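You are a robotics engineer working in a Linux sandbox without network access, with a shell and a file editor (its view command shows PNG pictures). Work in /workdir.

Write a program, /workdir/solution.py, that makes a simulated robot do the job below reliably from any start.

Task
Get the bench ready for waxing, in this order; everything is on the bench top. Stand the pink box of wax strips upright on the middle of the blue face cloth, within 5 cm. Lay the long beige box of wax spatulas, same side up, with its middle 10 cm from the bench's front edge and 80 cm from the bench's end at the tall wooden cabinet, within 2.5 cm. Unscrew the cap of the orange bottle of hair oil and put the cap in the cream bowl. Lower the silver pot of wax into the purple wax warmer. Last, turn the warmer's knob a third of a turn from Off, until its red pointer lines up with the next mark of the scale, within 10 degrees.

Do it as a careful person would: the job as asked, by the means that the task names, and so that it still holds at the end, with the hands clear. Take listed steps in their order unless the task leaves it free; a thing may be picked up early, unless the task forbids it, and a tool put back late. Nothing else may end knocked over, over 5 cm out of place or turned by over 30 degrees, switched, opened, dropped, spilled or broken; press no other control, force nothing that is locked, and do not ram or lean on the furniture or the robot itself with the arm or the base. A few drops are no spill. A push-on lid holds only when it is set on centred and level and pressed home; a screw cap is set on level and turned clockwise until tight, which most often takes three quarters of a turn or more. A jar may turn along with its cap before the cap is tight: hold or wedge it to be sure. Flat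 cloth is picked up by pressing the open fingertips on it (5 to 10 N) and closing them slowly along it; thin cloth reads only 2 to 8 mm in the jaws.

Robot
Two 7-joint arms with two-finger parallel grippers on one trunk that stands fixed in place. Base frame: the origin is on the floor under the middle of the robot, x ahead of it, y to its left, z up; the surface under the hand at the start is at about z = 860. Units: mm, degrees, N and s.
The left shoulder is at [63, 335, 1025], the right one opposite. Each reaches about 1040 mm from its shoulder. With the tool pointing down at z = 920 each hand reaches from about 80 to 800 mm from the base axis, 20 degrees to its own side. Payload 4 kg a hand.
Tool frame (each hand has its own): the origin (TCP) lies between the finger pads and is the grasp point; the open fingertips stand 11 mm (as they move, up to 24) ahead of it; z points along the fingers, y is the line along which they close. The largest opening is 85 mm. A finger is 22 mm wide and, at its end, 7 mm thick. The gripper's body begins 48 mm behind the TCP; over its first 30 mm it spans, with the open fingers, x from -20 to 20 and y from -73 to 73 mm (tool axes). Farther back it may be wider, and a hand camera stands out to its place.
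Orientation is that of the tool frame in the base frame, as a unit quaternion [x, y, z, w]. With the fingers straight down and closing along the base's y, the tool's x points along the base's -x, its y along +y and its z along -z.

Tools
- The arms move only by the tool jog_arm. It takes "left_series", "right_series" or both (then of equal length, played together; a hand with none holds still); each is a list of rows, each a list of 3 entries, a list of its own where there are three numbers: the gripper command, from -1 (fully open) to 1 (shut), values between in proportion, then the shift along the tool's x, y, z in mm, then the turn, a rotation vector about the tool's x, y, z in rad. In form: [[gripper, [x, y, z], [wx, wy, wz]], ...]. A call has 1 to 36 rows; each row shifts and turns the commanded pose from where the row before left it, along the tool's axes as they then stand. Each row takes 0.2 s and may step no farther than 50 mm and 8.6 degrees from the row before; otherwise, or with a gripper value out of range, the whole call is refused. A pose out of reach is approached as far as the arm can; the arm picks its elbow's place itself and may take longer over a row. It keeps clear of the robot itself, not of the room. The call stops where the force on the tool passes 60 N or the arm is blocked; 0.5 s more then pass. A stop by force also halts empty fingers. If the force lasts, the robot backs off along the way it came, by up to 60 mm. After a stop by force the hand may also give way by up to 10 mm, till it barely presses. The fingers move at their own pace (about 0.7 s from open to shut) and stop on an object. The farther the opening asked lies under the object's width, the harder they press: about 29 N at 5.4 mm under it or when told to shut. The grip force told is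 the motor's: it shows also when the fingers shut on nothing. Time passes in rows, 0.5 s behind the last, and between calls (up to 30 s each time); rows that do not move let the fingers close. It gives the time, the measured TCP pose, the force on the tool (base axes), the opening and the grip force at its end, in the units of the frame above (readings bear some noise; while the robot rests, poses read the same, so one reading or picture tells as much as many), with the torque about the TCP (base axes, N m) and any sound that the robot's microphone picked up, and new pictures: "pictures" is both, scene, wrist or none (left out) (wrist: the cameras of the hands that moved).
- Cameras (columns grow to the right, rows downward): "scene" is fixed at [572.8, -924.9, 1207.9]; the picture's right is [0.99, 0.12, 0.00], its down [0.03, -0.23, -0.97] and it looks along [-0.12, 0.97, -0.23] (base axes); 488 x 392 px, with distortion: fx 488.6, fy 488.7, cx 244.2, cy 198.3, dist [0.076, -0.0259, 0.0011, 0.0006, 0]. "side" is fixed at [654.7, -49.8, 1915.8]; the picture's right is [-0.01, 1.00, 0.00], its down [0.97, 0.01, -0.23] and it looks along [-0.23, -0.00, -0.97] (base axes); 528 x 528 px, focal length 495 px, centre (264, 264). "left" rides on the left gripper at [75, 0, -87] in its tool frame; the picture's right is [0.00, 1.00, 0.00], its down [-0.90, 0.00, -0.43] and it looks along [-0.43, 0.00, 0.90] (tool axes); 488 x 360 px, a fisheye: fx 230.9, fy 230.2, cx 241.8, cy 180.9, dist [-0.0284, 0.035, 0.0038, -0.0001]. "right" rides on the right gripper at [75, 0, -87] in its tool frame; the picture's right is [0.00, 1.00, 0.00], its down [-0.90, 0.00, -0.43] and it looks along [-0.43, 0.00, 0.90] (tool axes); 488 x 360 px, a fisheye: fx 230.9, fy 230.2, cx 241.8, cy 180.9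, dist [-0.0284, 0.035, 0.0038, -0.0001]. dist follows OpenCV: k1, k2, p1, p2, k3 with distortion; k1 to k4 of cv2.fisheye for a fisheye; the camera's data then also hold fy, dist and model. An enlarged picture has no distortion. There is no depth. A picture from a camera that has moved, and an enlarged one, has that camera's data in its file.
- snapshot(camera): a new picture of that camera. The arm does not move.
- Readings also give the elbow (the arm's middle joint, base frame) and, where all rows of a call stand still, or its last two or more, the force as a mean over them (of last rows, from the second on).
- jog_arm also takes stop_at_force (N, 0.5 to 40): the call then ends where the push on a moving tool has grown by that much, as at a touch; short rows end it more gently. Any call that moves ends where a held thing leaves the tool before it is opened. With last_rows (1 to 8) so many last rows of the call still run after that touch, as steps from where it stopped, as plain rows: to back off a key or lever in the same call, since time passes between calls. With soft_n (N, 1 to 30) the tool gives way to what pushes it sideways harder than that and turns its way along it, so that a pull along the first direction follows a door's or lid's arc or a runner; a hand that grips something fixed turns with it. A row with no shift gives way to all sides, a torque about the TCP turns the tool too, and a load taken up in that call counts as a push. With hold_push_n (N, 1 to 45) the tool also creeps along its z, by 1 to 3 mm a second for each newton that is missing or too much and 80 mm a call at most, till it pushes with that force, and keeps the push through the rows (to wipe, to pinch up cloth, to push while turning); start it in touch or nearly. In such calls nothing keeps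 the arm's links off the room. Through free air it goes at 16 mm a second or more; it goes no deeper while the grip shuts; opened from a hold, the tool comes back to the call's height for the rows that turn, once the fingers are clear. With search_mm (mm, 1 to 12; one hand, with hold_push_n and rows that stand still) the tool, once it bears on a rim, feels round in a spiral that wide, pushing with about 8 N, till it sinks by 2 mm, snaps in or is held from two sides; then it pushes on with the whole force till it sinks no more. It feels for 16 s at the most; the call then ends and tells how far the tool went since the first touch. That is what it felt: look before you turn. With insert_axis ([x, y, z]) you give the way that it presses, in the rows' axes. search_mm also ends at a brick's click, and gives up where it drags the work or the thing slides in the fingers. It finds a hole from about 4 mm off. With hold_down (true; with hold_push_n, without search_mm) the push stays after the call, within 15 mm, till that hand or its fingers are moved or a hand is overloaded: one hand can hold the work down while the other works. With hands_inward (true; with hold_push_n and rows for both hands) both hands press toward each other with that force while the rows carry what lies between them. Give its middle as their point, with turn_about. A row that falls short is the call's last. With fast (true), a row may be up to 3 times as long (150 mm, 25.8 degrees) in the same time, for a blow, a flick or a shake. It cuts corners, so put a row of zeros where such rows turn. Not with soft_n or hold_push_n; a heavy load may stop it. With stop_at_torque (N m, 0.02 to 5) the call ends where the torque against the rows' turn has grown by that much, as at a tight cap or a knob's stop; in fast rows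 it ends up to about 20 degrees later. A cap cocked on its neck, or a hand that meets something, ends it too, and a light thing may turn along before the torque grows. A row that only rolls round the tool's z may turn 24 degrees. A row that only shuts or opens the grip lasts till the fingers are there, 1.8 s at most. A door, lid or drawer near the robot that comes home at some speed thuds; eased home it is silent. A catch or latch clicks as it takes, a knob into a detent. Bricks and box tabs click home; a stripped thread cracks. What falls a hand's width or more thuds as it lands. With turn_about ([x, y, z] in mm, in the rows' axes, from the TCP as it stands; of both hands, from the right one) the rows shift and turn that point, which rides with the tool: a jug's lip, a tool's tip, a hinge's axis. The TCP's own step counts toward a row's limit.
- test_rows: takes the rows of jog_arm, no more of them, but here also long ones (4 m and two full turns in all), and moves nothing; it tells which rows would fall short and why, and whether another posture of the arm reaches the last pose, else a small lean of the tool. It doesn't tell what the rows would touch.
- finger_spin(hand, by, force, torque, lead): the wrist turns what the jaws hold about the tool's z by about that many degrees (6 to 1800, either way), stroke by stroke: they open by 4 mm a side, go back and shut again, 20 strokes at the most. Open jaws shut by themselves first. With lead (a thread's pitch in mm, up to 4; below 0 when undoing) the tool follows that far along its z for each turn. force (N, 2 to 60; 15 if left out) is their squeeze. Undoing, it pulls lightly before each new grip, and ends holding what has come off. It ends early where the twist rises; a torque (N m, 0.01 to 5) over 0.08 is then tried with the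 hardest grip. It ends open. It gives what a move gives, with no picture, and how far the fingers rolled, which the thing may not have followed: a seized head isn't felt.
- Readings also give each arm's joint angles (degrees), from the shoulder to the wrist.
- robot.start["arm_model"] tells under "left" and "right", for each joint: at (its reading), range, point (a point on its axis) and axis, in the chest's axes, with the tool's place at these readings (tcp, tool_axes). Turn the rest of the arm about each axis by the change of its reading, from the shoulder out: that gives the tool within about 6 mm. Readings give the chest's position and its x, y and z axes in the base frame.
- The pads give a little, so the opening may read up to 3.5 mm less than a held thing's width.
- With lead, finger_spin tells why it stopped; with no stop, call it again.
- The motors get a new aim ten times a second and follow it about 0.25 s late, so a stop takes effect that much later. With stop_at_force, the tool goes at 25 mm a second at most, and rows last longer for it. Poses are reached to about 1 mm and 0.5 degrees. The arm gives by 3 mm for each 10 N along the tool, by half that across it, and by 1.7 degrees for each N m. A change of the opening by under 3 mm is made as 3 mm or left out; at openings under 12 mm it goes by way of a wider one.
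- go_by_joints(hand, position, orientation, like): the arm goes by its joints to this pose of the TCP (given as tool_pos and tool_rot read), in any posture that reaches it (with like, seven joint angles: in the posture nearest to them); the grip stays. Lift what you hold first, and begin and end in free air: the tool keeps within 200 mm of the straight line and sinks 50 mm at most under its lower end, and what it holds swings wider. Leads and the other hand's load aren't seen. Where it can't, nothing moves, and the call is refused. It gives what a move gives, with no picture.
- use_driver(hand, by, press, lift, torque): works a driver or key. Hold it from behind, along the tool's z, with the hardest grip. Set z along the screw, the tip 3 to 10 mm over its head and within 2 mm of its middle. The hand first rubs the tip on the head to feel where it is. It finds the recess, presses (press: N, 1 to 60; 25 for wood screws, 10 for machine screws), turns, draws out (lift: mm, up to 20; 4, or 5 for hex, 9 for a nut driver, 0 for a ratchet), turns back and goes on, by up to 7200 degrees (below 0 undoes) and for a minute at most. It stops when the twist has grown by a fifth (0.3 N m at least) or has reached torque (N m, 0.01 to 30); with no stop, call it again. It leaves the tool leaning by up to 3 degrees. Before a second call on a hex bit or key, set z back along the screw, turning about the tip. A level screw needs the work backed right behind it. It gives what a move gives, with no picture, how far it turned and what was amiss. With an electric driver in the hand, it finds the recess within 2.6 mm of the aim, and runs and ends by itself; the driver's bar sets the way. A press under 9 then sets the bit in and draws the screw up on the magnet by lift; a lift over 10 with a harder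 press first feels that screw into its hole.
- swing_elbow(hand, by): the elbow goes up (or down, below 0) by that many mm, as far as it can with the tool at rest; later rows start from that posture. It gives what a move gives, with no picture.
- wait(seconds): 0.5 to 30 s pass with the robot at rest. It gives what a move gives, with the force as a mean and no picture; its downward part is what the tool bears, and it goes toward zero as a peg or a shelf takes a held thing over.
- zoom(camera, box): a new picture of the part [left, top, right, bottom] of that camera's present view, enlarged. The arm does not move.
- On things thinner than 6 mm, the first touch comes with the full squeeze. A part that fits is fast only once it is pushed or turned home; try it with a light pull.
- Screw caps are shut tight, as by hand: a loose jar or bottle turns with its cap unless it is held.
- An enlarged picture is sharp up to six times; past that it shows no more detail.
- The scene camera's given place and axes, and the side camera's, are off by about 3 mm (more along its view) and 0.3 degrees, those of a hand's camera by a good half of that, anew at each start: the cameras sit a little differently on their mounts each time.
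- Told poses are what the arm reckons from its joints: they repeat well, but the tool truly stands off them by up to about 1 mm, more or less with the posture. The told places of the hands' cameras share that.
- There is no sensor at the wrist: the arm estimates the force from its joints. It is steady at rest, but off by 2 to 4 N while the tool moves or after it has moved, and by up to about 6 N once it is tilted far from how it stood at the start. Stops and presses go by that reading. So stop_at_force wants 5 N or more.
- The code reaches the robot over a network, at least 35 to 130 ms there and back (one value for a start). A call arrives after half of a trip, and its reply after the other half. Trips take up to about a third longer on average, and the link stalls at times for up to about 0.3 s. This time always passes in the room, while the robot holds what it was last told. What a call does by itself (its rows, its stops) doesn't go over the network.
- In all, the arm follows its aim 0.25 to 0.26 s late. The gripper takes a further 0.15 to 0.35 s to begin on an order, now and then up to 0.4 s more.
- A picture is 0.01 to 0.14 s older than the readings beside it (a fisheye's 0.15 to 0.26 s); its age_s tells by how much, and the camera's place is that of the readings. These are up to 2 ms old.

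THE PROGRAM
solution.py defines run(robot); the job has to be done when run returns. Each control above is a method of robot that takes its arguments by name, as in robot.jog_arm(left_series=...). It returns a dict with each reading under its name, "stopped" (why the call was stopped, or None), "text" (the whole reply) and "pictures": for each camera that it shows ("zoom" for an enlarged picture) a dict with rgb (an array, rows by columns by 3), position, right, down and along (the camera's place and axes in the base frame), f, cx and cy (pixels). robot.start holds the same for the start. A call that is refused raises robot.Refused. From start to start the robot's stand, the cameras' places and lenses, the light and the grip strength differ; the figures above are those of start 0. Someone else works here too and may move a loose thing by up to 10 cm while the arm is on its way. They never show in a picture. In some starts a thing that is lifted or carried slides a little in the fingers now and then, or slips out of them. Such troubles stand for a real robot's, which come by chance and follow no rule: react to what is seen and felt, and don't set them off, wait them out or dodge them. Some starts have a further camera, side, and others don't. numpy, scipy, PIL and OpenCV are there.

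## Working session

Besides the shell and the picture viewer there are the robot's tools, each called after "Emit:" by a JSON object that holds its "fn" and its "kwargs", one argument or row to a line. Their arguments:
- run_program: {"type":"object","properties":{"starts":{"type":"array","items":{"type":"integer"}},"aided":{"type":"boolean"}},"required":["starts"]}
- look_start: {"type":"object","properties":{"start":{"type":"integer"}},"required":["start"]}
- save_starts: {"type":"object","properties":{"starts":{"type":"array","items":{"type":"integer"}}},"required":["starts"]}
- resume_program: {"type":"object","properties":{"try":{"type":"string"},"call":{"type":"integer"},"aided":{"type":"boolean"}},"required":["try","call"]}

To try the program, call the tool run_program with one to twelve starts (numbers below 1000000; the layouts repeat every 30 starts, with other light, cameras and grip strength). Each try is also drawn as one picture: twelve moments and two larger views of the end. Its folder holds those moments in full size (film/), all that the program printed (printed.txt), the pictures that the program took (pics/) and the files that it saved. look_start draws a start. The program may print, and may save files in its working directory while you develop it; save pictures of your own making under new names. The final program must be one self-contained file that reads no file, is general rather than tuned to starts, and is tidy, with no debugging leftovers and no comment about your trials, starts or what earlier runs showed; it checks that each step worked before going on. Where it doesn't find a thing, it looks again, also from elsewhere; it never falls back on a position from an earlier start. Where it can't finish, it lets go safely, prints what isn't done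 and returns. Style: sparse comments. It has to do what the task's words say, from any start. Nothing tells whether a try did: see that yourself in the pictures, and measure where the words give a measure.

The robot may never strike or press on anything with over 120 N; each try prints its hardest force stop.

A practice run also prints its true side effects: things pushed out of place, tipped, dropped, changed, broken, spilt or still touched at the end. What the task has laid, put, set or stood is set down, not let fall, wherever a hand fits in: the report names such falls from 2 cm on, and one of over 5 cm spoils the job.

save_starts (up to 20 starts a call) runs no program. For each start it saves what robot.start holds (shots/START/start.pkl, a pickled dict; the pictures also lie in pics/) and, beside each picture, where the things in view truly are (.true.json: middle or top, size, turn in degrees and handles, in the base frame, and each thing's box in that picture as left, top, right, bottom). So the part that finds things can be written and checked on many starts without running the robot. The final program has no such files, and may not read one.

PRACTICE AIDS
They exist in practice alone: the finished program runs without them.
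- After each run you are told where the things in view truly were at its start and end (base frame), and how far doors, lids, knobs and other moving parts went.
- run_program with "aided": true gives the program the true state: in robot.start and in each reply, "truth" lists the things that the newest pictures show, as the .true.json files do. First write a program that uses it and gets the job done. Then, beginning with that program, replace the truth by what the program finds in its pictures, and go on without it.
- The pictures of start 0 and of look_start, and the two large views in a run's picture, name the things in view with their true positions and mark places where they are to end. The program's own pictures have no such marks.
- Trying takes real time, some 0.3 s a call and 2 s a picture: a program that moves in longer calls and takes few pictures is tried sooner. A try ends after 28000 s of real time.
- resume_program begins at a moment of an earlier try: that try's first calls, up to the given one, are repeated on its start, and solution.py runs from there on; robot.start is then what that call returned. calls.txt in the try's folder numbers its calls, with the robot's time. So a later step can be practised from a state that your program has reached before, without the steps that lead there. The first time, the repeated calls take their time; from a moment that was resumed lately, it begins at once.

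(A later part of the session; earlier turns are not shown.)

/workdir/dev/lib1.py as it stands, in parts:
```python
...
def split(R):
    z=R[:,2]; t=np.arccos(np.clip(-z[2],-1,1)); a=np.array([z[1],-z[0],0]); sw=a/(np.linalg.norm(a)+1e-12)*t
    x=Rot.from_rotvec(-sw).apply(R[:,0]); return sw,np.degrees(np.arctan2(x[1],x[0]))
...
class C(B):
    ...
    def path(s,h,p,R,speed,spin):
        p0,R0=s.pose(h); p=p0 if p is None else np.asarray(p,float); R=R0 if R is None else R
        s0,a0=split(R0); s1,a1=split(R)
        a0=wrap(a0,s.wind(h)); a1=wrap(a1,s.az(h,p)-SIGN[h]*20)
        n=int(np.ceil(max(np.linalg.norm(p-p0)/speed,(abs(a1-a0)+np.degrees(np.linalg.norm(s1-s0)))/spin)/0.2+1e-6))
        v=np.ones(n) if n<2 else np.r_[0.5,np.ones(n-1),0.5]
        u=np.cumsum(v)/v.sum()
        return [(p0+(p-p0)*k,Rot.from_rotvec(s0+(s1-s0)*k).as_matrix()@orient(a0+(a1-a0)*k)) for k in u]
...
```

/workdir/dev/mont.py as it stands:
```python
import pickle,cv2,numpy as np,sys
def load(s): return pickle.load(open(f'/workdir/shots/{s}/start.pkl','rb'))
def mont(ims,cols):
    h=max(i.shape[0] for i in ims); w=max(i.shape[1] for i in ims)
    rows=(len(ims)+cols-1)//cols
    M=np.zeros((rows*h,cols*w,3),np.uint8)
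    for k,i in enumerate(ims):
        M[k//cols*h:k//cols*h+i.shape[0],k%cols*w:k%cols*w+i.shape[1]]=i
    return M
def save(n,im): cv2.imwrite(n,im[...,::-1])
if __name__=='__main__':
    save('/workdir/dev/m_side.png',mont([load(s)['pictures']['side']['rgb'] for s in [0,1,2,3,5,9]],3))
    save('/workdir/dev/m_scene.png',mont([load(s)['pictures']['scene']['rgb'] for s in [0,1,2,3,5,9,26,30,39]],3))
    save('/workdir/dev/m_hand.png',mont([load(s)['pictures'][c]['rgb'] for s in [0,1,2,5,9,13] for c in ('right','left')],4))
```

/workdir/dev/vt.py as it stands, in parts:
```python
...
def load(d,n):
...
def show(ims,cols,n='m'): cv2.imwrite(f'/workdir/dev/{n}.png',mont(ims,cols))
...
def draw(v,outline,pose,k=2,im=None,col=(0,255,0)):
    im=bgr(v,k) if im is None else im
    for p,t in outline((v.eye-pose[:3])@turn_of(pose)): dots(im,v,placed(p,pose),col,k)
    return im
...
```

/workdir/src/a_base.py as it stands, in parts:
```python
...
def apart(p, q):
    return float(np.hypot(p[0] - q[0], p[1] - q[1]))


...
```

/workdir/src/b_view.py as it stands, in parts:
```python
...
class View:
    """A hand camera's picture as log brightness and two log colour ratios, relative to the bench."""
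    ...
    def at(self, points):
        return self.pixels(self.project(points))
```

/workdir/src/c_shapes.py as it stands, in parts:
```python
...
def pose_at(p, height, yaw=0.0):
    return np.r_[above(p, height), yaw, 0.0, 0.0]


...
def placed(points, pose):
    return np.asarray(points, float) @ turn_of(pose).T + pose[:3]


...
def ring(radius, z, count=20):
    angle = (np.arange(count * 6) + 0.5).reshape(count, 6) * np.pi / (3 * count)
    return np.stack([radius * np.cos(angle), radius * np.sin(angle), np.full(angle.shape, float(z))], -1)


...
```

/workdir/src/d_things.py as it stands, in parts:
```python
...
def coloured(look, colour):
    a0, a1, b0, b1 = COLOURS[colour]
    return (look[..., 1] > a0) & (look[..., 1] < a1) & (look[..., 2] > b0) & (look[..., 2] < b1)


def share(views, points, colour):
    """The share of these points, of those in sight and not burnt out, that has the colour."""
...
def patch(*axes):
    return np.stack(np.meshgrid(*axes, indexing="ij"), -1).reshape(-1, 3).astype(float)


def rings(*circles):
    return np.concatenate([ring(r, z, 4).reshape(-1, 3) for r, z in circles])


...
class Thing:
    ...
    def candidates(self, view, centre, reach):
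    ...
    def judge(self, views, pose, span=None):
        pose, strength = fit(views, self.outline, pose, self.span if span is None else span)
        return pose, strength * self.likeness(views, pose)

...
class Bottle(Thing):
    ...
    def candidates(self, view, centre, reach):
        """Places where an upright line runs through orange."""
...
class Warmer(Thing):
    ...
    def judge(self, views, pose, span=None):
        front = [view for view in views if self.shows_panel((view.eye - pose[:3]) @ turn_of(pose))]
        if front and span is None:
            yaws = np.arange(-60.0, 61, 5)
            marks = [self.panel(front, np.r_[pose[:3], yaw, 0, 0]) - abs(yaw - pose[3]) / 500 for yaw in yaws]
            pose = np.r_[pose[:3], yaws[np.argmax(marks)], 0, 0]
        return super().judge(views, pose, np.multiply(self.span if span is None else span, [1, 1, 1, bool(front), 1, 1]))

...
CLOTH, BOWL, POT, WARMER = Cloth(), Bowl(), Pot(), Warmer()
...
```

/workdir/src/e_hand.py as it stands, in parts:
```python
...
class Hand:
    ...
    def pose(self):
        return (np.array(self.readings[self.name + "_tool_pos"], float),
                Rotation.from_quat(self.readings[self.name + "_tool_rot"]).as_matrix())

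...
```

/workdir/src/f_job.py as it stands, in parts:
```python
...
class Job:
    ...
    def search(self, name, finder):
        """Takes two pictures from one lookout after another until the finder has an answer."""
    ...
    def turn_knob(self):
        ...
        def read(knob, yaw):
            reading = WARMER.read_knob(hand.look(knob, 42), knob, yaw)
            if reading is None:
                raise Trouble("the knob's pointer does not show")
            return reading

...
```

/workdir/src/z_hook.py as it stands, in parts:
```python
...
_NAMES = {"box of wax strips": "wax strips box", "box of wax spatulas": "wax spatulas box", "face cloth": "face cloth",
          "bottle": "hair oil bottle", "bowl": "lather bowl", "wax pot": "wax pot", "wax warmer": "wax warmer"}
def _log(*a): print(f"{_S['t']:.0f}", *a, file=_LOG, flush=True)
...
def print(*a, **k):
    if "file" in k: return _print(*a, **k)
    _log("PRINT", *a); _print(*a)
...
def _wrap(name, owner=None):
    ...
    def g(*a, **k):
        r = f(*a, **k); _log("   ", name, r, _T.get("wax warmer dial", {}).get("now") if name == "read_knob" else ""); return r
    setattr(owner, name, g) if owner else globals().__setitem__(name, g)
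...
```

View /workdir/runs/009_start10/film.png

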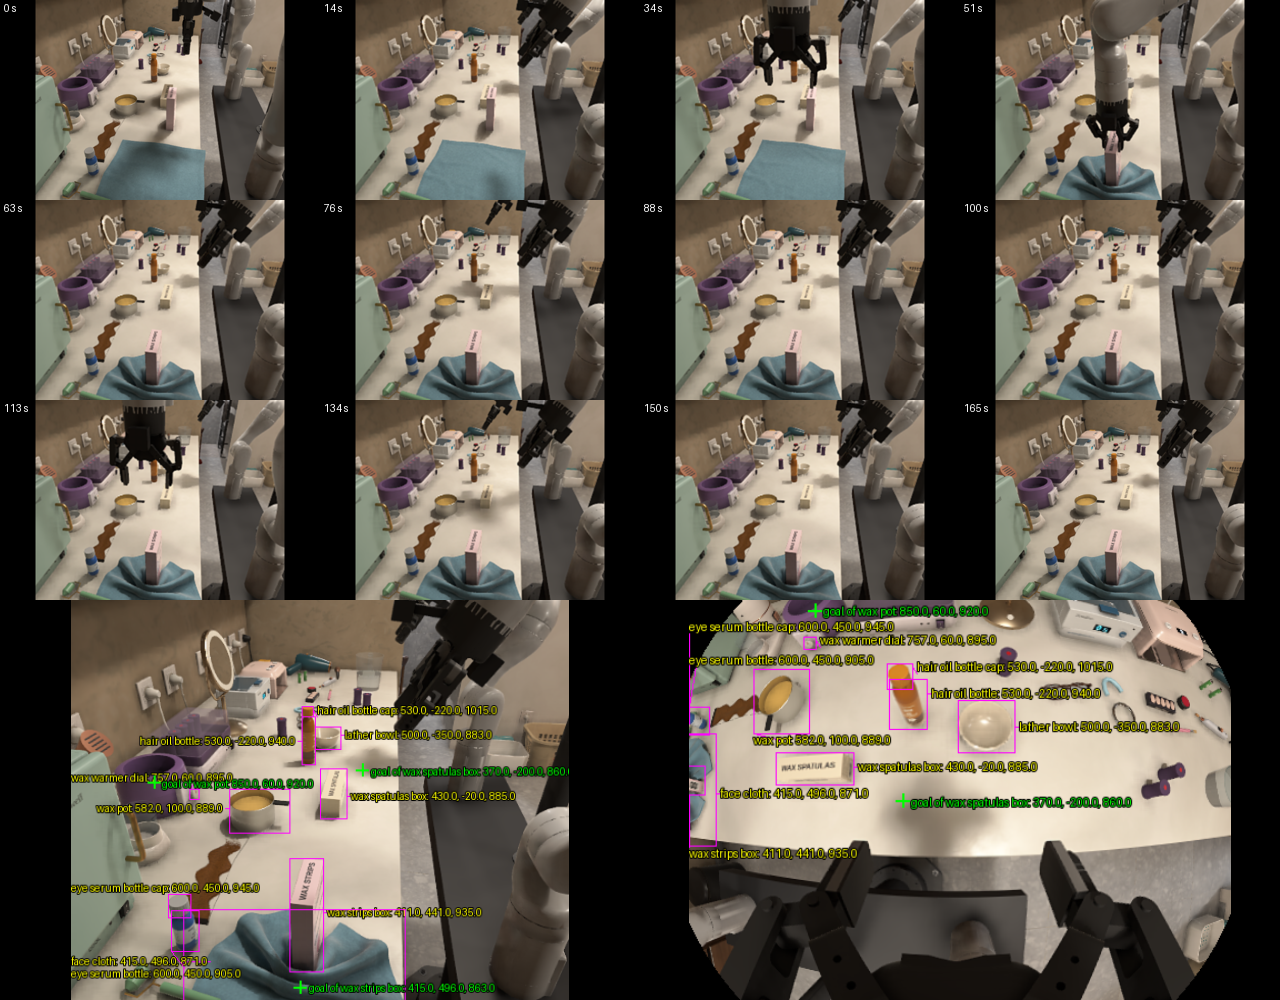

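```bash
cd /workdir && for s in 13 14; do echo "=== $s"; cut -c1-210 runs/009_start$s/log.txt | grep -B9 -A12 "PRINT Trying again: it slipped" | sed 's/ J \[[^]]*\]//' ; done
```

```text
=== 13
196 take_pot<attempt<lower_pot r [650.6 -43.2 927. ] F [-1.3  0.5  3.8] w 25.8 0.0
196   look v036 r take_pot<attempt<lower_pot
196     judge wax pot [652.9   3.6 918.    0.    0.    0. ] score 0.78 ERR [3.9 3.6] z 889.0 yaw -90.0 tilt 0
198 grip<take_pot<attempt r [650.4 -43.  927.4] F [-0.2  1.2  3. ] w 6.8 29.7
200 attempt<lower_pot r [650.9 -42.4 943. ] F [-0.7 -1.2  4. ] w 2.7 25.3
200   look v037 r pot_in_hand<attempt<lower_pot
200     judge wax pot [648.5   0.2 923.5   0.   -1.7   4.5] score 0.83 ERR [ 0.6 -1.2] z 889.0 yaw -92.0 tilt 0
201    TRUTH wax pot [631.0, 2.0, 889.0] -> [641.0, -1.0, 889.0] -109.0 0
201 attempt<lower_pot r [ 650.3  -41.4 1005.5] F [-0.5  0.5  1.7] w 0.0 24.3 stopped in row 5 (right hand): the held thing left the tool; the commanded pose is now the measured o
201 PRINT Trying again: it slipped out of the fingers
203 let_go<lower_pot r [ 605.2  -50.5 1045.8] F [-0.9  2.3  1.9] w 0.0 24.0
206 let_go<lower_pot r [ 605.8  -50.9 1128.7] F [1.  2.5 1. ] w 84.7 0.1
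208 see_from<attempt<lower_pot r [ 867.1  -46.6 1129.9] F [-0.7  2.   2.2] w 84.7 0.1
210 see_from<attempt<lower_pot r [ 867.5  -47.5 1067.4] F [-1.6  2.4  1.5] w 84.7 0.0
210   look v038 r see_from<attempt<lower_pot
210     find wax warmer [901.5 -37.3 962.    0.    0.    0. ] score 0.73 ERR [1.5 2.7] z 911.0 yaw -90.0 tilt 0
210   look v039 r attempt<lower_pot
210     judge wax pot [894.8 -38.7 994.    0.    6.4  -2. ] score 0.00 ERR [237.7 -32.2] z 889.0 yaw -109.0 tilt 0
211 see_from<take_pot<attempt r [ 867.1  -47.  1129.7] F [-0.6  1.9  1.3] w 84.7 0.0
214 see_from<take_pot<attempt r [ 623.9    3.8 1128.3] F [-1.2  1.3  0.7] w 84.7 0.1
216 see_from<take_pot<attempt r [ 622.7    3.3 1048.4] F [-0.4  2.   1.1] w 84.7 0.0
216   look v040 r see_from<take_pot<attempt
=== 14
39     judge box of wax strips [ 390.5  170.1 1010.    89.5    0.     0. ] score 0.74 ERR [0.5 0.1] z 935.0 yaw -90.0 tilt 0
42 move_carton<attempt<stand_strips l [390.5 170.2 986.5] F [-0.3  1.5 -0.8] w 85.1 0.0
42   look v007 l move_carton<attempt<stand_strips
42     judge box of wax strips [ 390.1  169.9 1010.    89.8    0.     0. ] score 0.72 ERR [ 0.1 -0.1] z 935.0 yaw -90.0 tilt 0
45 grip<move_carton<attempt l [390.5 170.2 986.7] F [-0.4  1.4 -0.8] w 29.7 11.2
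46    TRUTH wax strips box [391.0, 170.0, 935.0] -> [390.0, 169.0, 959.0] -90.0 0
46 move_carton<attempt<stand_strips l [ 390.4  169.4 1010.5] F [ 0.5  0.3 -2.5] w 29.7 10.9
48    TRUTH wax strips box [390.0, 169.0, 959.0] -> [397.0, 203.0, 935.0] -90.0 0
48 move_carton<attempt<stand_strips l [ 399.2  291.  1010.2] F [ 1.1  0.7 -0.6] w 25.5 0.2 stopped in row 8 (left hand): the held thing left the tool; the commanded pose is now t
48 PRINT Trying again: it slipped out of the fingers
50 let_go<stand_strips l [ 398.9  291.1 1070.2] F [-0.1  0.4 -0.1] w 25.5 0.1
52 let_go<stand_strips l [ 399.1  291.3 1129.6] F [ 0.7  1.1 -1.1] w 85.1 0.2
54 see_from<attempt<stand_strips l [ 409.7  459.8 1195. ] F [-0.3  0.7 -0.2] w 85.1 0.1
54   look v008 l see_from<attempt<stand_strips
54     find face cloth [410.7 450.8 864.   -1.8   0.    0. ] score 0.75 ERR [-0.3  1.8] z 863.0 yaw None tilt None
56 see_from<see_carton<attempt l [ 399.3  290.  1121.3] F [ 0.9  1.2 -1. ] w 85.1 0.1
56   look v009 l see_from<see_carton<attempt
56     find box of wax strips [ 396.5  202.8 1010.    89.1    0.     0. ] score 0.72 ERR [ 0.5 -0.2] z 935.0 yaw -90.0 tilt 0
58 see_from<see_carton<attempt l [ 396.5  203.1 1121.3] F [ 1.8  1.  -0.9] w 85.1 0.0
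58   look v010 l see_from<see_carton<attempt
58     find box of wax strips [ 396.   202.6 1010.    89.2    0.     0. ] score 0.74 ERR [ 0.  -0.4] z 935.0 yaw -90.0 tilt 0
60 move_carton<attempt<stand_strips l [ 396.7  202.4 1038.3] F [ 0.3  1.3 -0.4] w 85.1 0.1
--
266     judge wax pot [598.5  98.3 918.    0.    0.    0. ] score 0.81 ERR [-0.5 -1.7] z 889.0 yaw -90.0 tilt 0
268    TRUTH wax pot [582.0, 100.0, 889.0] -> [579.0, 99.0, 889.0] -87.0 0
268 grip<take_pot<attempt r [597.   52.5 927. ] F [-0.9  2.1  2.2] w 6.4 44.5
270    TRUTH wax pot [579.0, 99.0, 889.0] -> [580.0, 98.0, 904.0] -87.0 0
270 attempt<lower_pot r [597.7  52.2 941.7] F [-1.9  0.8 -4. ] w 6.4 44.5
270   look v054 r pot_in_hand<attempt<lower_pot
270     judge wax pot [598.   96.8 930.6   0.   -0.5   2.5] score 0.84 ERR [ 1.  -2.1] z 904.0 yaw -87.0 tilt 0
272    TRUTH wax pot [580.0, 98.0, 904.0] -> [610.0, 82.0, 889.0] -43.0 0
272 attempt<lower_pot r [ 596.8   52.  1052.6] F [-1.3  0.4  0. ] w 0.0 34.8 heard: thud stopped in row 8 (right hand): the held thing left the tool; the commanded pose is now th
272 PRINT Trying again: it slipped out of the fingers
274 let_go<lower_pot r [ 551.    43.5 1091.2] F [-0.3  1.1 -0.5] w 0.0 35.4
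275 let_go<lower_pot r [ 551.8   43.2 1130.5] F [-1.   1.5 -0.2] w 73.3 0.1
277 see_from<attempt<lower_pot r [ 815.6   49.  1128.2] F [-2.2  1.5  0.8] w 85.1 0.0
278 see_from<attempt<lower_pot r [ 815.6   50.9 1067.7] F [-1.9  1.   1.2] w 85.1 0.0
278   look v055 r see_from<attempt<lower_pot
278     find wax warmer [849.3  59.1 962.    0.    0.    0. ] score 0.82 ERR [-0.7 -0.9] z 911.0 yaw -90.0 tilt 0
278   look v056 r attempt<lower_pot
278     judge wax pot [843.1  57.6 986.2   0.    7.5  -2.6] score 0.00 ERR [221.9 -37.2] z 889.0 yaw -41.0 tilt 0
280 see_from<take_pot<attempt r [ 815.4   51.2 1130.1] F [-1.   1.1 -0.4] w 85.1 0.2
282 see_from<take_pot<attempt r [ 568.9   98.8 1130.5] F [0.  1.7 1.1] w 85.1 0.1
284 see_from<take_pot<attempt r [ 567.8   98.2 1048. ] F [-2.   1.5  1. ] w 85.1 0.0
284   look v057 r see_from<take_pot<attempt
```

```bash
cd /workdir && for s in 11 17; do echo "=== $s"; cut -c1-230 runs/009_start$s/log.txt | grep -A24 "fingers rolled" | sed 's/ J \[[^]]*\]//' ; done; grep -h "grip<move_carton" runs/00[89]*/log.txt | awk '{for(i=1;i<=NF;i++) if($i=="w" && $(i+1)<60) printf "%s/%s ", $(i+1), $(i+2)}'
```

```text
=== 11
137 unscrew<attempt<open_bottle r [ 528.9 -271.4 1040.9] F [-0.2  0.1  0.4] w 28.8 35.6 fingers rolled: -300.0 strokes: 2 stopped: it has come off its thread and is still held
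138    TRUTH hair oil bottle cap [529.0, -271.0, 1023.0] -> [529.0, -270.0, 1035.0] -150.0 0
138 unscrew<attempt<open_bottle r [ 529.  -271.2 1052.7] F [-0.5  0.6  0.8] w 28.8 35.6
140    TRUTH hair oil bottle cap [529.0, -270.0, 1035.0] -> [529.0, -271.0, 1055.0] -150.0 0
140 unscrew<attempt<open_bottle r [ 529.1 -271.1 1072.5] F [-0.4 -0.7  0.3] w 28.8 35.6
148    TRUTH hair oil bottle cap [529.0, -271.0, 1055.0] -> [504.0, -384.0, 1048.0] -68.0 0
148 see_bowl<cap_into_bowl<attempt r [ 504.3 -384.9 1066.5] F [0.4 0.1 0.2] w 28.8 36.1
149    TRUTH hair oil bottle cap [504.0, -384.0, 1048.0] -> [503.0, -397.0, 1047.0] -103.0 0
149 see_bowl<cap_into_bowl<attempt r [ 502.8 -398.5 1065. ] F [-0.8 -0.2 -0.3] w 28.8 35.4
149   look v025 r see_bowl<cap_into_bowl<attempt
149     find bowl [ 501.7 -400.7  906.     0.     0.     0. ] score 0.75 ERR [ 1.7 -0.7] z 883.0 yaw -90.0 tilt 0
151    TRUTH hair oil bottle cap [503.0, -397.0, 1047.0] -> [501.0, -400.0, 942.0] -103.0 0
151 cap_into_bowl<attempt<open_bottle r [ 501.3 -401.   960.1] F [0.3 0.5 0.3] w 28.8 35.9
151   look v026 r cap_into_bowl<attempt<open_bottle
151     find bowl [ 391.8 -313.1  906.     0.     0.     0. ] score 0.57 ERR [-108.2   86.9] z 883.0 yaw -90.0 tilt 0
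154    TRUTH hair oil bottle cap [501.0, -400.0, 942.0] -> [502.0, -400.0, 1047.0] -103.0 0
154 cap_into_bowl<attempt<open_bottle r [ 501.4 -401.2 1064.9] F [-0.4 -1.3 -0.1] w 28.8 36.1
156    TRUTH hair oil bottle cap [502.0, -400.0, 1047.0] -> [392.0, -312.0, 1046.0] -91.0 0
156 see_bowl<cap_into_bowl<attempt r [ 391.5 -312.6 1064.5] F [ 0.9 -0.5 -1.3] w 28.8 36.2
156   look v027 r see_bowl<cap_into_bowl<attempt
156     find bowl [ 501.8 -399.6  906.     0.     0.     0. ] score 0.63 ERR [1.8 0.4] z 883.0 yaw -90.0 tilt 0
158    TRUTH hair oil bottle cap [392.0, -312.0, 1046.0] -> [502.0, -399.0, 1046.0] -103.0 0
158 see_bowl<cap_into_bowl<attempt r [ 501.9 -400.1 1064.4] F [-1.1 -1.1  0.6] w 28.8 35.7
158   look v028 r see_bowl<cap_into_bowl<attempt
158     find bowl [ 501.5 -401.   906.     0.     0.     0. ] score 0.74 ERR [ 1.5 -1. ] z 883.0 yaw -90.0 tilt 0
=== 17
124 unscrew<attempt<open_bottle r [ 528.2 -221.5 1042. ] F [ 0.7 -0.1 -0.9] w 28.8 30.9 fingers rolled: -310.0 strokes: 2 stopped: it has come off its thread and is still held
125    TRUTH hair oil bottle cap [529.0, -221.0, 1023.0] -> [529.0, -220.0, 1035.0] -140.0 0
125 unscrew<attempt<open_bottle r [ 528.5 -220.7 1053.3] F [ 1.4 -0.1 -0.9] w 28.8 30.3
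126    TRUTH hair oil bottle cap [529.0, -220.0, 1035.0] -> [530.0, -220.0, 1055.0] -140.0 0
126 unscrew<attempt<open_bottle r [ 528.5 -220.4 1073.7] F [-0.7 -1.4 -1.5] w 28.8 30.7
134    TRUTH hair oil bottle cap [530.0, -220.0, 1055.0] -> [504.0, -331.0, 1050.0] -60.0 0
134 see_bowl<cap_into_bowl<attempt r [ 504.2 -331.9 1066.9] F [ 1.3  0.2 -0.7] w 28.8 30.7
136    TRUTH hair oil bottle cap [504.0, -331.0, 1050.0] -> [500.0, -349.0, 1048.0] -103.0 0
136 see_bowl<cap_into_bowl<attempt r [ 499.9 -349.7 1064.9] F [ 0.5  0.6 -0.3] w 28.8 30.6
136   look v022 r see_bowl<cap_into_bowl<attempt
136     find bowl [ 502.  -350.8  906.     0.     0.     0. ] score 0.75 ERR [ 2.  -0.8] z 883.0 yaw -90.0 tilt 0
138    TRUTH hair oil bottle cap [500.0, -348.0, 1048.0] -> [502.0, -349.0, 943.0] -102.0 0
138 cap_into_bowl<attempt<open_bottle r [ 501.5 -350.3  959.8] F [-0.6 -1.2  1.2] w 28.8 31.4
138   look v023 r cap_into_bowl<attempt<open_bottle
138     find bowl [ 390.3 -262.2  906.     0.     0.     0. ] score 0.56 ERR [-109.7   87.8] z 883.0 yaw -90.0 tilt 0
140    TRUTH hair oil bottle cap [502.0, -349.0, 943.0] -> [502.0, -349.0, 1048.0] -102.0 0
140 cap_into_bowl<attempt<open_bottle r [ 501.1 -350.  1065. ] F [-0.3  0.3 -1.6] w 28.8 30.7
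142    TRUTH hair oil bottle cap [502.0, -349.0, 1048.0] -> [391.0, -262.0, 1048.0] -90.0 0
142 see_bowl<cap_into_bowl<attempt r [ 390.6 -262.9 1064.6] F [ 2.4 -1.5 -1. ] w 28.8 30.8
142   look v024 r see_bowl<cap_into_bowl<attempt
142     find bowl [ 500.2 -349.5  906.     0.     0.     0. ] score 0.61 ERR [0.2 0.5] z 883.0 yaw -90.0 tilt 0
145    TRUTH hair oil bottle cap [391.0, -262.0, 1048.0] -> [501.0, -348.0, 1049.0] -103.0 0
145 see_bowl<cap_into_bowl<attempt r [ 500.9 -349.  1065.2] F [-0.3  0.9  0. ] w 28.8 30.4
145   look v025 r see_bowl<cap_into_bowl<attempt
145     find bowl [ 502.3 -351.1  906.     0.     0.     0. ] score 0.75 ERR [ 2.3 -1.1] z 883.0 yaw -90.0 tilt 0
29.7/6.4 44.4/6.8 29.5/9.7 44.0/11.5 29.5/7.0 44.5/8.1 29.6/5.8 29.6/8.7 44.3/11.3 29.6/9.1 44.5/8.0 29.6/8.4 44.5/10.5 29.7/11.2 29.7/12.8 44.4/14.1 29.5/6.0 44.5/7.8 29.6/4.4 44.8/4.5 29.6/9.0 44.4/8.4 29.6/6.5 44.8/8.1 29.5/12.6 44.4/10.9 
```

```bash
cd /workdir && cat > dev/vt2.py <<'E'
import sys,glob,pickle,os,time
sys.path.insert(0,'/workdir/dev')
exec(open('/workdir/dev/vt.py').read())
def loadv(f):
    D=pickle.load(open(f,'rb')); S=D['state']; p=D['pic']; h=D['hand']
    tool=(np.array(S[h+'_tool_pos']),Rotation.from_quat(S[h+'_tool_rot']).as_matrix())
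    v=View(p,tool,S[h+'_grip_width'],D['shift'],D['tint'])
    v.rgb=p['rgb']; v.T=D['T']; v.tool=tool; v.S=S; v.name=f.split('/')[-2]+' '+f.split('/')[-1][:-4]; v.hand=h; v.where=D['where']
    return v
def logged(pattern,runs='/workdir/runs/00[89]*'):
    """views whose following log line matches"""
    import re
    for d in sorted(glob.glob(runs)):
        L=open(d+'/log.txt').read().split('\n')
        for i,l in enumerate(L[:-1]):
            m=re.search(r'look (v\d+)',l)
            if m and re.search(pattern,l+' | '+L[i+1]): yield f'{d}/{m.group(1)}.pkl',L[i+1]
E
grep -h -A1 "look v... r attempt<turn_knob" runs/00[89]*/log.txt | grep warmer | cut -c1-150; echo; grep -h -A1 "look v... r cap_into_bowl" runs/00[89]*/log.txt | grep "find" | cut -c1-120 | awk '!s[$5 $6]++' | head -24
python3 - <<'E'
exec(open('/workdir/dev/vt2.py').read())
ims=[]
v=loadv('/workdir/runs/009_start11/v026.pkl'); im=draw(v,BOWL.outline,pose_at([391.8,-313.1],46),k=1); ims.append(draw(v,BOWL.outline,pose_at([500,-400],46),k=1,im=im,col=(0,0,255)))
for f,l in list(logged('r attempt<turn_knob.*warmer','/workdir/runs/009_start1[59]'))[::2][:3]:
    v=loadv(f); ims.append(draw(v,WARMER.outline,pose_at(v.T['wax warmer'].get('top',v.T['wax warmer'].get('centre')),102),k=1))
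show(ims,2)
E
```

```text
247     find wax warmer [905.8 -41.3 962.   -0.1   0.    0. ] score 0.40 ERR [ 5.8 -1.3] z 911.0 yaw -90.0 tilt 0
223     find wax warmer [805.1 -39.8 962.    0.3   0.    0. ] score 0.40 ERR [5.1 0.2] z 911.0 yaw -90.0 tilt 0
222     find wax warmer [802.  -40.5 962.   -0.    0.    0. ] score 0.52 ERR [ 2.  -0.5] z 911.0 yaw -90.0 tilt 0
252     find wax warmer [904.7 -39.1 962.   -0.4   0.    0. ] score 0.65 ERR [4.7 0.9] z 911.0 yaw -90.0 tilt 0
323     find wax warmer [851.  59. 962.   0.   0.   0.] score 0.41 ERR [ 1. -1.] z 911.0 yaw -90.0 tilt 0
212     NOTFOUND wax warmer [761.7 -14.2 962.   26.5   0.    0. ] score 0.21 ERR [-88.3 -24.2] z 911.0 yaw -90.0 tilt 0
272     NOTFOUND wax warmer [744.9 -13.9 962.   -6.7   0.    0. ] score 0.25 ERR [-105.1  -23.9] z 911.0 yaw -90.0 tilt 0
308     NOTFOUND wax warmer [726.2  41.1 962.    7.2   0.    0. ] score 0.23 ERR [-123.8   31.1] z 911.0 yaw -90.0 tilt 0
251     find wax warmer [899.3 -40.6 962.   -0.1   0.    0. ] score 0.37 ERR [-0.7 -0.6] z 911.0 yaw -90.0 tilt 0
221     find wax warmer [846.3   9.9 962.    0.2   0.    0. ] score 0.42 ERR [-3.7 -0.1] z 911.0 yaw -90.0 tilt 0
221     NOTFOUND wax warmer [845.5  61.5 962.    0.9   0.    0. ] score 0.28 ERR [-4.5  1.5] z 911.0 yaw -90.0 tilt 0
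252     NOTFOUND wax warmer [847.9  61.1 962.    0.7   0.    0. ] score 0.32 ERR [-2.1  1.1] z 911.0 yaw -90.0 tilt 0
294     find wax warmer [849.7  60.1 962.    0.7   0.    0. ] score 0.38 ERR [-0.3  0.1] z 911.0 yaw -90.0 tilt 0

146     find bowl [ 549.6 -450.4  906.     0.     0.     0. ] score 0.49 ERR [-0.4 -0.4] z 883.0 yaw -90.0 tilt 0
156     find bowl [ 452.1 -450.5  906.     0.     0.     0. ] score 0.49 ERR [ 2.1 -0.5] z 883.0 yaw -90.0 tilt 0
154     find bowl [ 551.1 -452.2  906.     0.     0.     0. ] score 0.49 ERR [ 1.1 -2.2] z 883.0 yaw -90.0 tilt 0
151     find bowl [ 391.8 -313.1  906.     0.     0.     0. ] score 0.57 ERR [-108.2   86.9] z 883.0 yaw -90.0 tilt 0
160     find bowl [ 390. -311.  906.    0.    0.    0.] score 0.58 ERR [-110.   89.] z 883.0 yaw -90.0 tilt 0
169     find bowl [ 390.9 -311.3  906.     0.     0.     0. ] score 0.60 ERR [-109.1   88.7] z 883.0 yaw -90.0 tilt 0
178     find bowl [ 392.  -312.6  906.     0.     0.     0. ] score 0.58 ERR [-108.    87.4] z 883.0 yaw -90.0 tilt 0
187     find bowl [ 390.6 -310.8  906.     0.     0.     0. ] score 0.59 ERR [-109.4   89.2] z 883.0 yaw -90.0 tilt 0
196     find bowl [ 391.4 -311.4  906.     0.     0.     0. ] score 0.60 ERR [-108.6   88.6] z 883.0 yaw -90.0 tilt 0
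204     find bowl [ 390.3 -311.7  906.     0.     0.     0. ] score 0.57 ERR [-109.7   88.3] z 883.0 yaw -90.0 tilt 0
213     find bowl [ 391.1 -310.7  906.     0.     0.     0. ] score 0.61 ERR [-108.9   89.3] z 883.0 yaw -90.0 tilt 0
222     find bowl [ 390.5 -310.9  906.     0.     0.     0. ] score 0.56 ERR [-109.5   89.1] z 883.0 yaw -90.0 tilt 0
240     find bowl [ 391.7 -312.7  906.     0.     0.     0. ] score 0.56 ERR [-108.3   87.3] z 883.0 yaw -90.0 tilt 0
249     find bowl [ 391.3 -311.5  906.     0.     0.     0. ] score 0.60 ERR [-108.7   88.5] z 883.0 yaw -90.0 tilt 0
154     find bowl [ 450.3 -451.1  906.     0.     0.     0. ] score 0.53 ERR [ 0.3 -1.1] z 883.0 yaw -90.0 tilt 0
150     find bowl [ 436.7 -353.9  906.     0.     0.     0. ] score 0.59 ERR [-113.3   96.1] z 883.0 yaw -90.0 tilt 0
159     find bowl [ 553.2 -449.7  906.     0.     0.     0. ] score 0.51 ERR [3.2 0.3] z 883.0 yaw -90.0 tilt 0
176     find bowl [ 387.9 -255.5  906.     0.     0.     0. ] score 0.59 ERR [-112.1   94.5] z 883.0 yaw -90.0 tilt 0
188     find bowl [ 388.  -255.9  906.     0.     0.     0. ] score 0.60 ERR [-112.    94.1] z 883.0 yaw -90.0 tilt 0
197     find bowl [ 387.1 -254.7  906.     0.     0.     0. ] score 0.58 ERR [-112.9   95.3] z 883.0 yaw -90.0 tilt 0
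207     find bowl [ 386.9 -254.3  906.     0.     0.     0. ] score 0.58 ERR [-113.1   95.7] z 883.0 yaw -90.0 tilt 0
226     find bowl [ 500.5 -350.7  906.     0.     0.     0. ] score 0.49 ERR [ 0.5 -0.7] z 883.0 yaw -90.0 tilt 0
142     find bowl [ 500.3 -401.9  906.     0.     0.     0. ] score 0.50 ERR [ 0.3 -1.9] z 883.0 yaw -90.0 tilt 0
157     find bowl [ 410.1 -336.3  906.     0.     0.     0. ] score 0.54 ERR [-139.9  113.7] z 883.0 yaw -90.0 tilt 0
```

View /workdir/dev/m.png

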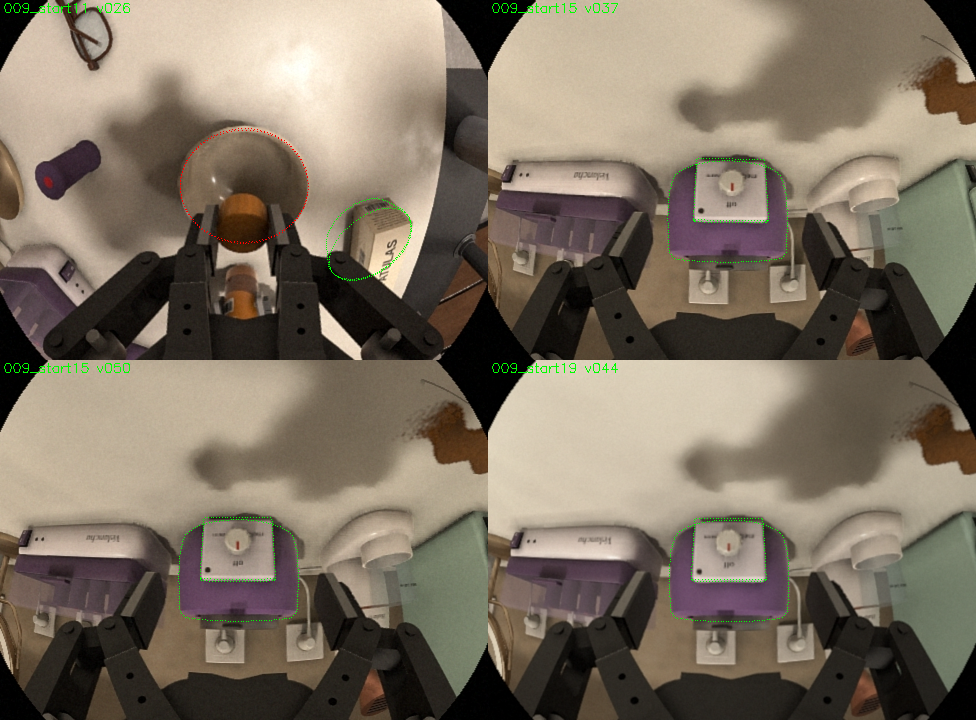

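```bash
cd /workdir && cat > dev/t10.py <<'E'
exec(open('/workdir/dev/vt2.py').read())
def tp(v,n):
    t=v.T[n]; return np.array(t.get('centre',t.get('top')),float)
def rough(views,pose):
    out=[]
    g=np.arange(-36,37,3.0); P=patch(g,g,[0]).reshape(len(g),len(g),3); m=np.linalg.norm(P,axis=-1)<37
    for v in views:
        look,seen=v.at(P+pose[:3]); ok=seen&m&~(cv2.dilate(np.uint8(coloured(look,'amber')),np.ones((3,3)))>0)
        s=look[...,0]; d=cv2.morphologyEx(np.ascontiguousarray(s),cv2.MORPH_BLACKHAT,np.ones((5,5),np.uint8))
        if ok.sum()>20: out.append(np.minimum(d,0.3)[ok].mean())
    return np.mean(out) if out else np.nan
seen=set()
for f,l in logged(r'(see_bowl|cap_into_bowl).*bowl'):
    v=loadv(f); key=(f.split('/')[-2],v.where,int(v.tool[0][0]/30))
    if key in seen: continue
    seen.add(key)
    t=tp(v,'lather bowl'); p,s=BOWL.judge([v],pose_at(t,46))
    fs=[BOWL.judge([v],c) for c in BOWL.candidates(v,t,(160,160))]; fs=[x for x in fs if apart(x[0],t)>25]
    q,sq=max(fs,key=lambda x:x[1])
    print(v.name,int(v.tool[0][2]),f'true {s:.2f} rough {rough([v],p):.3f} | false {sq:.2f} rough {rough([v],q):.3f}',(q[:2]-t[:2]).round())
print()
for f,l in logged(r'find wax warmer|NOTFOUND wax warmer'):
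    v=loadv(f)
    if 'wax warmer' not in v.T or 'search' in v.where: continue
    key=(f.split('/')[-2],v.where)
    if key in seen: continue
    seen.add(key)
    t=tp(v,'wax warmer dial'); p=pose_at(t+[94,0,0],102)
    print(v.name,v.where[-22:],*[f'{share([v],placed(rings(*r),p),"purple"):.2f}' for r in (((62,0),(68,-3)),((63,-6),(68,-12)),((65,-5),(70,-12)),((66,-8),(70,-16)))])
E
python3 dev/t10.py
```

```text
008_start5 v021 1065 true 0.72 rough 0.026 | false 0.34 rough 0.007 [156.  11.]
008_start5 v022 959 true 0.48 rough 0.052 | false 0.56 rough 0.058 [-115.   92.]
008_start5 v023 1064 true 0.68 rough 0.038 | false 0.39 rough 0.075 [-120.   98.]
008_start8 v024 1064 true 0.72 rough 0.023 | false 0.48 rough 0.041 [-155.  159.]
008_start8 v025 959 true 0.49 rough 0.051 | false 0.44 rough 0.013 [106.   2.]
008_start8 v026 1064 true 0.68 rough 0.032 | false 0.37 rough 0.010 [163.   4.]
008_start9 v024 1064 true 0.71 rough 0.022 | false 0.40 rough 0.008 [123.   4.]
008_start9 v025 959 true 0.49 rough 0.053 | false 0.44 rough 0.012 [114.   2.]
008_start9 v026 1064 true 0.67 rough 0.034 | false 0.48 rough 0.034 [ 82. 126.]
009_start11 v025 1065 true 0.75 rough 0.022 | false 0.40 rough 0.075 [-107.   88.]
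009_start11 v026 960 true 0.50 rough 0.037 | false 0.57 rough 0.057 [-108.   87.]
009_start11 v027 1064 true 0.62 rough 0.015 | false 0.49 rough 0.077 [-107.  101.]
009_start11 v030 1065 true 0.60 rough 0.014 | false 0.50 rough 0.028 [-23. 132.]
009_start12 v022 1065 true 0.71 rough 0.023 | false 0.49 rough 0.043 [-155.  156.]
009_start12 v023 959 true 0.53 rough 0.053 | false 0.63 rough 0.048 [-114.   96.]
009_start12 v024 1065 true 0.65 rough 0.043 | false 0.43 rough 0.071 [-119.  103.]
009_start13 v025 1064 true 0.70 rough 0.023 | false 0.50 rough 0.040 [-154.  143.]
009_start13 v026 960 true 0.50 rough 0.055 | false 0.59 rough 0.046 [-113.   96.]
009_start13 v027 1064 true 0.61 rough 0.012 | false 0.45 rough 0.018 [-19. 134.]
009_start13 v030 1064 true 0.63 rough 0.035 | false 0.43 rough 0.071 [-114.  101.]
009_start14 v030 1064 true 0.74 rough 0.024 | false 0.42 rough 0.009 [160.   4.]
009_start14 v031 959 true 0.48 rough 0.043 | false 0.59 rough 0.045 [-112.   95.]
009_start14 v032 1064 true 0.58 rough 0.014 | false 0.47 rough 0.021 [-23. 139.]
009_start14 v047 1064 true 0.62 rough 0.018 | false 0.41 rough 0.014 [164.   1.]
009_start15 v022 1065 true 0.72 rough 0.029 | false 0.45 rough 0.067 [-113.  100.]
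009_start15 v023 959 true 0.50 rough 0.041 | false 0.46 rough 0.034 [-133.   73.]
009_start15 v024 1065 true 0.66 rough 0.036 | false 0.49 rough 0.060 [-110.   94.]
009_start16 v022 1064 true 0.69 rough 0.024 | false 0.40 rough 0.070 [-120.   97.]
009_start16 v023 959 true 0.50 rough 0.053 | false 0.55 rough 0.043 [-140.  114.]
009_start16 v024 1064 true 0.61 rough 0.015 | false 0.45 rough 0.017 [-29. 130.]
009_start16 v027 1063 true 0.61 rough 0.014 | false 0.48 rough 0.025 [-22. 136.]
009_start16 v030 1064 true 0.63 rough 0.043 | false 0.41 rough 0.067 [-118.   97.]
009_start17 v022 1064 true 0.75 rough 0.023 | false 0.41 rough 0.009 [156.   2.]
009_start17 v023 959 true 0.48 rough 0.039 | false 0.55 rough 0.051 [-110.   87.]
009_start17 v024 1064 true 0.60 rough 0.012 | false 0.46 rough 0.073 [-117.  103.]
009_start17 v027 1065 true 0.60 rough 0.010 | false 0.47 rough 0.070 [-126.  110.]
009_start18 v022 1063 true 0.72 rough 0.022 | false 0.51 rough 0.044 [-154.  142.]
009_start18 v023 960 true 0.49 rough 0.048 | false 0.45 rough 0.053 [-98.  80.]
009_start18 v024 1065 true 0.67 rough 0.038 | false 0.35 rough 0.006 [166.   5.]
009_start19 v022 1065 true 0.73 rough 0.021 | false 0.40 rough 0.010 [165.   2.]
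009_start19 v023 959 true 0.44 rough 0.050 | false 0.59 rough 0.051 [-109.   89.]
009_start19 v024 1064 true 0.62 rough 0.014 | false 0.44 rough 0.064 [-123.  103.]
009_start19 v027 1064 true 0.65 rough 0.017 | false 0.41 rough 0.066 [-108.   89.]

008_start5 v024 from<attempt<lower_pot 0.98 1.00 1.00 1.00
008_start5 v040 from<attempt<turn_knob 0.94 0.90 0.92 0.92
008_start5 v041 attempt<turn_knob 0.58 0.94 0.88 1.00
008_start8 v027 from<attempt<lower_pot 1.00 0.96 0.96 0.96
008_start8 v037 from<attempt<turn_knob 0.94 0.90 0.90 0.92
008_start8 v038 attempt<turn_knob 0.58 0.98 0.96 1.00
008_start9 v027 from<attempt<lower_pot 0.94 1.00 1.00 1.00
009_start12 v025 from<attempt<lower_pot 0.98 0.98 0.96 0.96
009_start12 v036 from<attempt<turn_knob 0.94 0.92 0.92 0.90
009_start12 v037 attempt<turn_knob 0.75 0.98 0.98 1.00
009_start13 v031 from<attempt<lower_pot 0.98 0.96 0.98 0.98
009_start13 v049 from<attempt<turn_knob 0.83 0.73 0.85 0.79
009_start13 v050 attempt<turn_knob 0.94 1.00 1.00 1.00
009_start14 v048 from<attempt<lower_pot 0.98 0.96 0.98 0.96
009_start14 v067 from<attempt<turn_knob 0.96 0.94 0.96 0.94
009_start14 v068 attempt<turn_knob 0.58 0.98 0.90 1.00
009_start15 v025 from<attempt<lower_pot 1.00 0.94 0.96 0.96
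009_start15 v036 from<attempt<turn_knob 0.96 0.90 0.92 0.94
009_start15 v037 attempt<turn_knob 0.25 0.83 0.83 0.92
009_start16 v031 from<attempt<lower_pot 1.00 0.98 0.94 0.96
009_start16 v042 from<attempt<turn_knob 0.92 0.92 0.90 0.90
009_start16 v043 attempt<turn_knob 0.52 0.94 0.88 0.98
009_start18 v025 from<attempt<lower_pot 0.98 0.96 0.96 0.96
009_start18 v036 from<attempt<turn_knob 0.94 0.92 0.92 0.90
009_start18 v037 attempt<turn_knob 0.60 0.94 0.90 1.00
009_start19 v028 from<attempt<lower_pot 0.98 0.96 0.96 0.98
009_start19 v039 from<attempt<turn_knob 0.88 0.71 0.88 0.81
009_start19 v040 attempt<turn_knob 0.27 0.85 0.83 0.94
```

```bash
cd /workdir && cat > dev/t11.py <<'E'
exec(open('/workdir/dev/vt2.py').read())
def tp(v,n):
    t=v.T[n]; return np.array(t.get('centre',t.get('top')),float)
def unbroken(views,pose):
    steps=[]
    for v in views:
        look,seen=v.at(pose[:3]+np.stack([ring(46.7+d,-1,16) for d in np.arange(-4.5,4.6,1.5)]))
        look=look[...,:3].mean(2)*[1,3,3]
        bend=np.linalg.norm(look[:-2]+look[2:]-2*look[1:-1],axis=-1).max(0)
        steps+=list(bend[seen.all((0,2))])
    return np.array(steps)
seen=set(); R=[]
for f,l in logged(r'(see_bowl|cap_into_bowl).*bowl|r look_around'):
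    v=loadv(f); key=(f.split('/')[-2],v.where,int(v.tool[0][0]/30))
    if key in seen or 'lather bowl' not in v.T: continue
    seen.add(key)
    t=tp(v,'lather bowl'); p,s=BOWL.judge([v],pose_at(t,46))
    fs=[BOWL.judge([v],c) for c in BOWL.candidates(v,t,(160,160))+BOWL.candidates(v,(560,0),(400,700))]; fs=[x for x in fs if apart(x[0],t)>25 and x[1]>0.3]
    R.append((v.name,int(v.tool[0][2]),(s,unbroken([v],p),share([v],placed(rings((12,0),(24,0),(34,0),(41,0)),p),'orange')),[(sq,unbroken([v],q),(q[:2]-t[:2]).round()) for q,sq in fs]))
pickle.dump(R,open('dev/bowl.pkl','wb'))
for n,z,(s,u,o),fs in R:
    print(n,z,f'T {s:.2f} o {o:.2f} q25 {np.percentile(u,25):.3f} |',*[f'{sq:.2f}/{np.percentile(u,25) if len(u) else 0:.3f}{d.astype(int)}' for sq,u,d in sorted(fs,key=lambda x:-x[0])[:3]])
E
python3 dev/t11.py | awk 'NR%2==0'
```

```text
008_start5 v022 959 T 0.48 o 0.27 q25 0.177 | 0.56/0.022[-115   92] 0.56/0.022[-115   92] 0.43/0.012[108   3]
008_start8 v001 1200 T 0.73 o 0.04 q25 0.011 | 0.55/0.006[-14  41] 0.55/0.009[-87 360] 0.55/0.009[-11  63]
008_start8 v025 959 T 0.49 o 0.30 q25 0.201 | 0.44/0.014[106   2] 0.44/0.014[106   2] 0.35/0.011[122   5]
008_start9 v001 1200 T 0.62 o 0.00 q25 0.008 | 0.62/0.016[-6 67] 0.62/0.016[-6 67] 0.59/0.008[-3 57]
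008_start9 v025 959 T 0.49 o 0.29 q25 0.212 | 0.44/0.013[114   2] 0.44/0.013[114   2] 0.42/0.041[-101   79]
009_start10 v001 1199 T 0.68 o 0.00 q25 0.013 | 0.59/0.012[-2 58] 0.59/0.012[-2 58] 0.57/0.005[ 4 26]
009_start11 v001 1199 T 0.68 o 0.00 q25 0.006 | 0.58/0.008[-6 54] 0.58/0.008[-6 54] 0.55/0.007[-180  295]
009_start11 v003 1200 T 0.71 o 0.00 q25 0.031 | 0.67/0.013[451 -21] 0.59/0.017[-44 332]
009_start11 v026 960 T 0.50 o 0.26 q25 0.208 | 0.57/0.050[-108   87] 0.57/0.050[-108   87] 0.44/0.016[106   0]
009_start11 v030 1065 T 0.60 o 0.00 q25 0.047 | 0.50/0.028[-23 132] 0.50/0.028[-23 132] 0.49/0.023[-60 127]
009_start12 v003 1199 T 0.70 o 0.00 q25 0.014 | 0.67/0.017[ 16 927] 0.60/0.012[437 -39] 0.54/0.007[161 918]
009_start12 v023 959 T 0.53 o 0.24 q25 0.163 | 0.63/0.063[-114   96] 0.63/0.063[-114   96] 0.52/0.046[-136  119]
009_start13 v001 1199 T 0.61 o 0.00 q25 0.011 | 0.61/0.012[-10  73] 0.61/0.012[-10  73] 0.52/0.003[-2 39]
009_start13 v003 1199 T 0.68 o 0.00 q25 0.018 | 0.68/0.012[-268  833] 0.45/0.004[176 937] 0.32/0.008[306 -25]
009_start13 v026 960 T 0.50 o 0.25 q25 0.137 | 0.59/0.043[-113   96] 0.59/0.043[-113   96] 0.58/0.020[-140  121]
009_start13 v030 1064 T 0.63 o 0.09 q25 0.079 | 0.49/0.007[408 -22] 0.43/0.016[-114  101] 0.43/0.016[-114  101]
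009_start14 v002 1199 T 0.63 o 0.00 q25 0.011 | 0.52/0.009[-184  199] 0.48/0.007[-181  186] 0.38/0.006[-156  170]
009_start14 v030 1064 T 0.74 o 0.00 q25 0.083 | 0.54/0.008[397 -38] 0.42/0.010[160   4] 0.42/0.010[160   4]
009_start14 v032 1064 T 0.58 o 0.01 q25 0.027 | 0.47/0.015[-23 139] 0.47/0.015[-23 139] 0.45/0.014[-134  108]
009_start15 v001 1200 T 0.66 o 0.00 q25 0.007 | 0.60/0.004[ 2 30] 0.59/0.012[-5 62] 0.59/0.012[-5 62]
009_start15 v022 1065 T 0.72 o 0.00 q25 0.080 | 0.59/0.010[410 -39] 0.53/0.012[397 -24] 0.48/0.014[418  21]
009_start15 v024 1065 T 0.66 o 0.09 q25 0.092 | 0.60/0.009[411 -41] 0.52/0.008[398 -26] 0.49/0.024[-110   94]
009_start16 v003 1201 T 0.66 o 0.00 q25 0.015 | 0.55/0.013[-42 926] 0.46/0.011[-18 927] 0.31/0.007[20 48]
009_start16 v023 959 T 0.50 o 0.28 q25 0.154 | 0.55/0.020[-140  114] 0.55/0.020[-140  114] 0.45/0.018[106   0]
009_start16 v027 1063 T 0.61 o 0.00 q25 0.031 | 0.48/0.026[-22 136] 0.48/0.026[-22 136] 0.44/0.024[-59 130]
009_start17 v001 1200 T 0.65 o 0.00 q25 0.006 | 0.58/0.003[-3 30] 0.58/0.006[-8 57] 0.58/0.006[-8 57]
009_start17 v022 1064 T 0.75 o 0.00 q25 0.076 | 0.56/0.008[411 -40] 0.41/0.007[163   3] 0.41/0.008[156   2]
009_start17 v024 1064 T 0.60 o 0.00 q25 0.024 | 0.46/0.013[-117  103] 0.46/0.013[-117  103] 0.46/0.012[-133  105]
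009_start18 v001 1199 T 0.63 o 0.08 q25 0.006 | 0.62/0.007[-4 62] 0.62/0.007[-4 62] 0.53/0.004[-13  29]
009_start18 v003 1199 T 0.71 o 0.00 q25 0.023 | 0.62/0.009[427 -25] 0.57/0.008[-49 337] 0.55/0.012[155 913]
009_start18 v023 960 T 0.49 o 0.29 q25 0.204 | 0.45/0.059[-98  80] 0.45/0.059[-98  80] 0.42/0.011[105   1]
009_start19 v001 1200 T 0.65 o 0.00 q25 0.007 | 0.58/0.008[-1 55] 0.58/0.008[-1 55] 0.54/0.006[-180  234]
009_start19 v003 1199 T 0.68 o 0.00 q25 0.020 | 0.64/0.007[462 571] 0.59/0.007[432 -13] 0.50/0.009[-47 273]
009_start19 v023 959 T 0.44 o 0.30 q25 0.211 | 0.59/0.041[-109   89] 0.43/0.014[99  2] 0.43/0.014[99  2]
009_start19 v027 1064 T 0.65 o 0.09 q25 0.096 | 0.55/0.009[410 -37] 0.41/0.011[-108   89] 0.41/0.011[-108   89]
```

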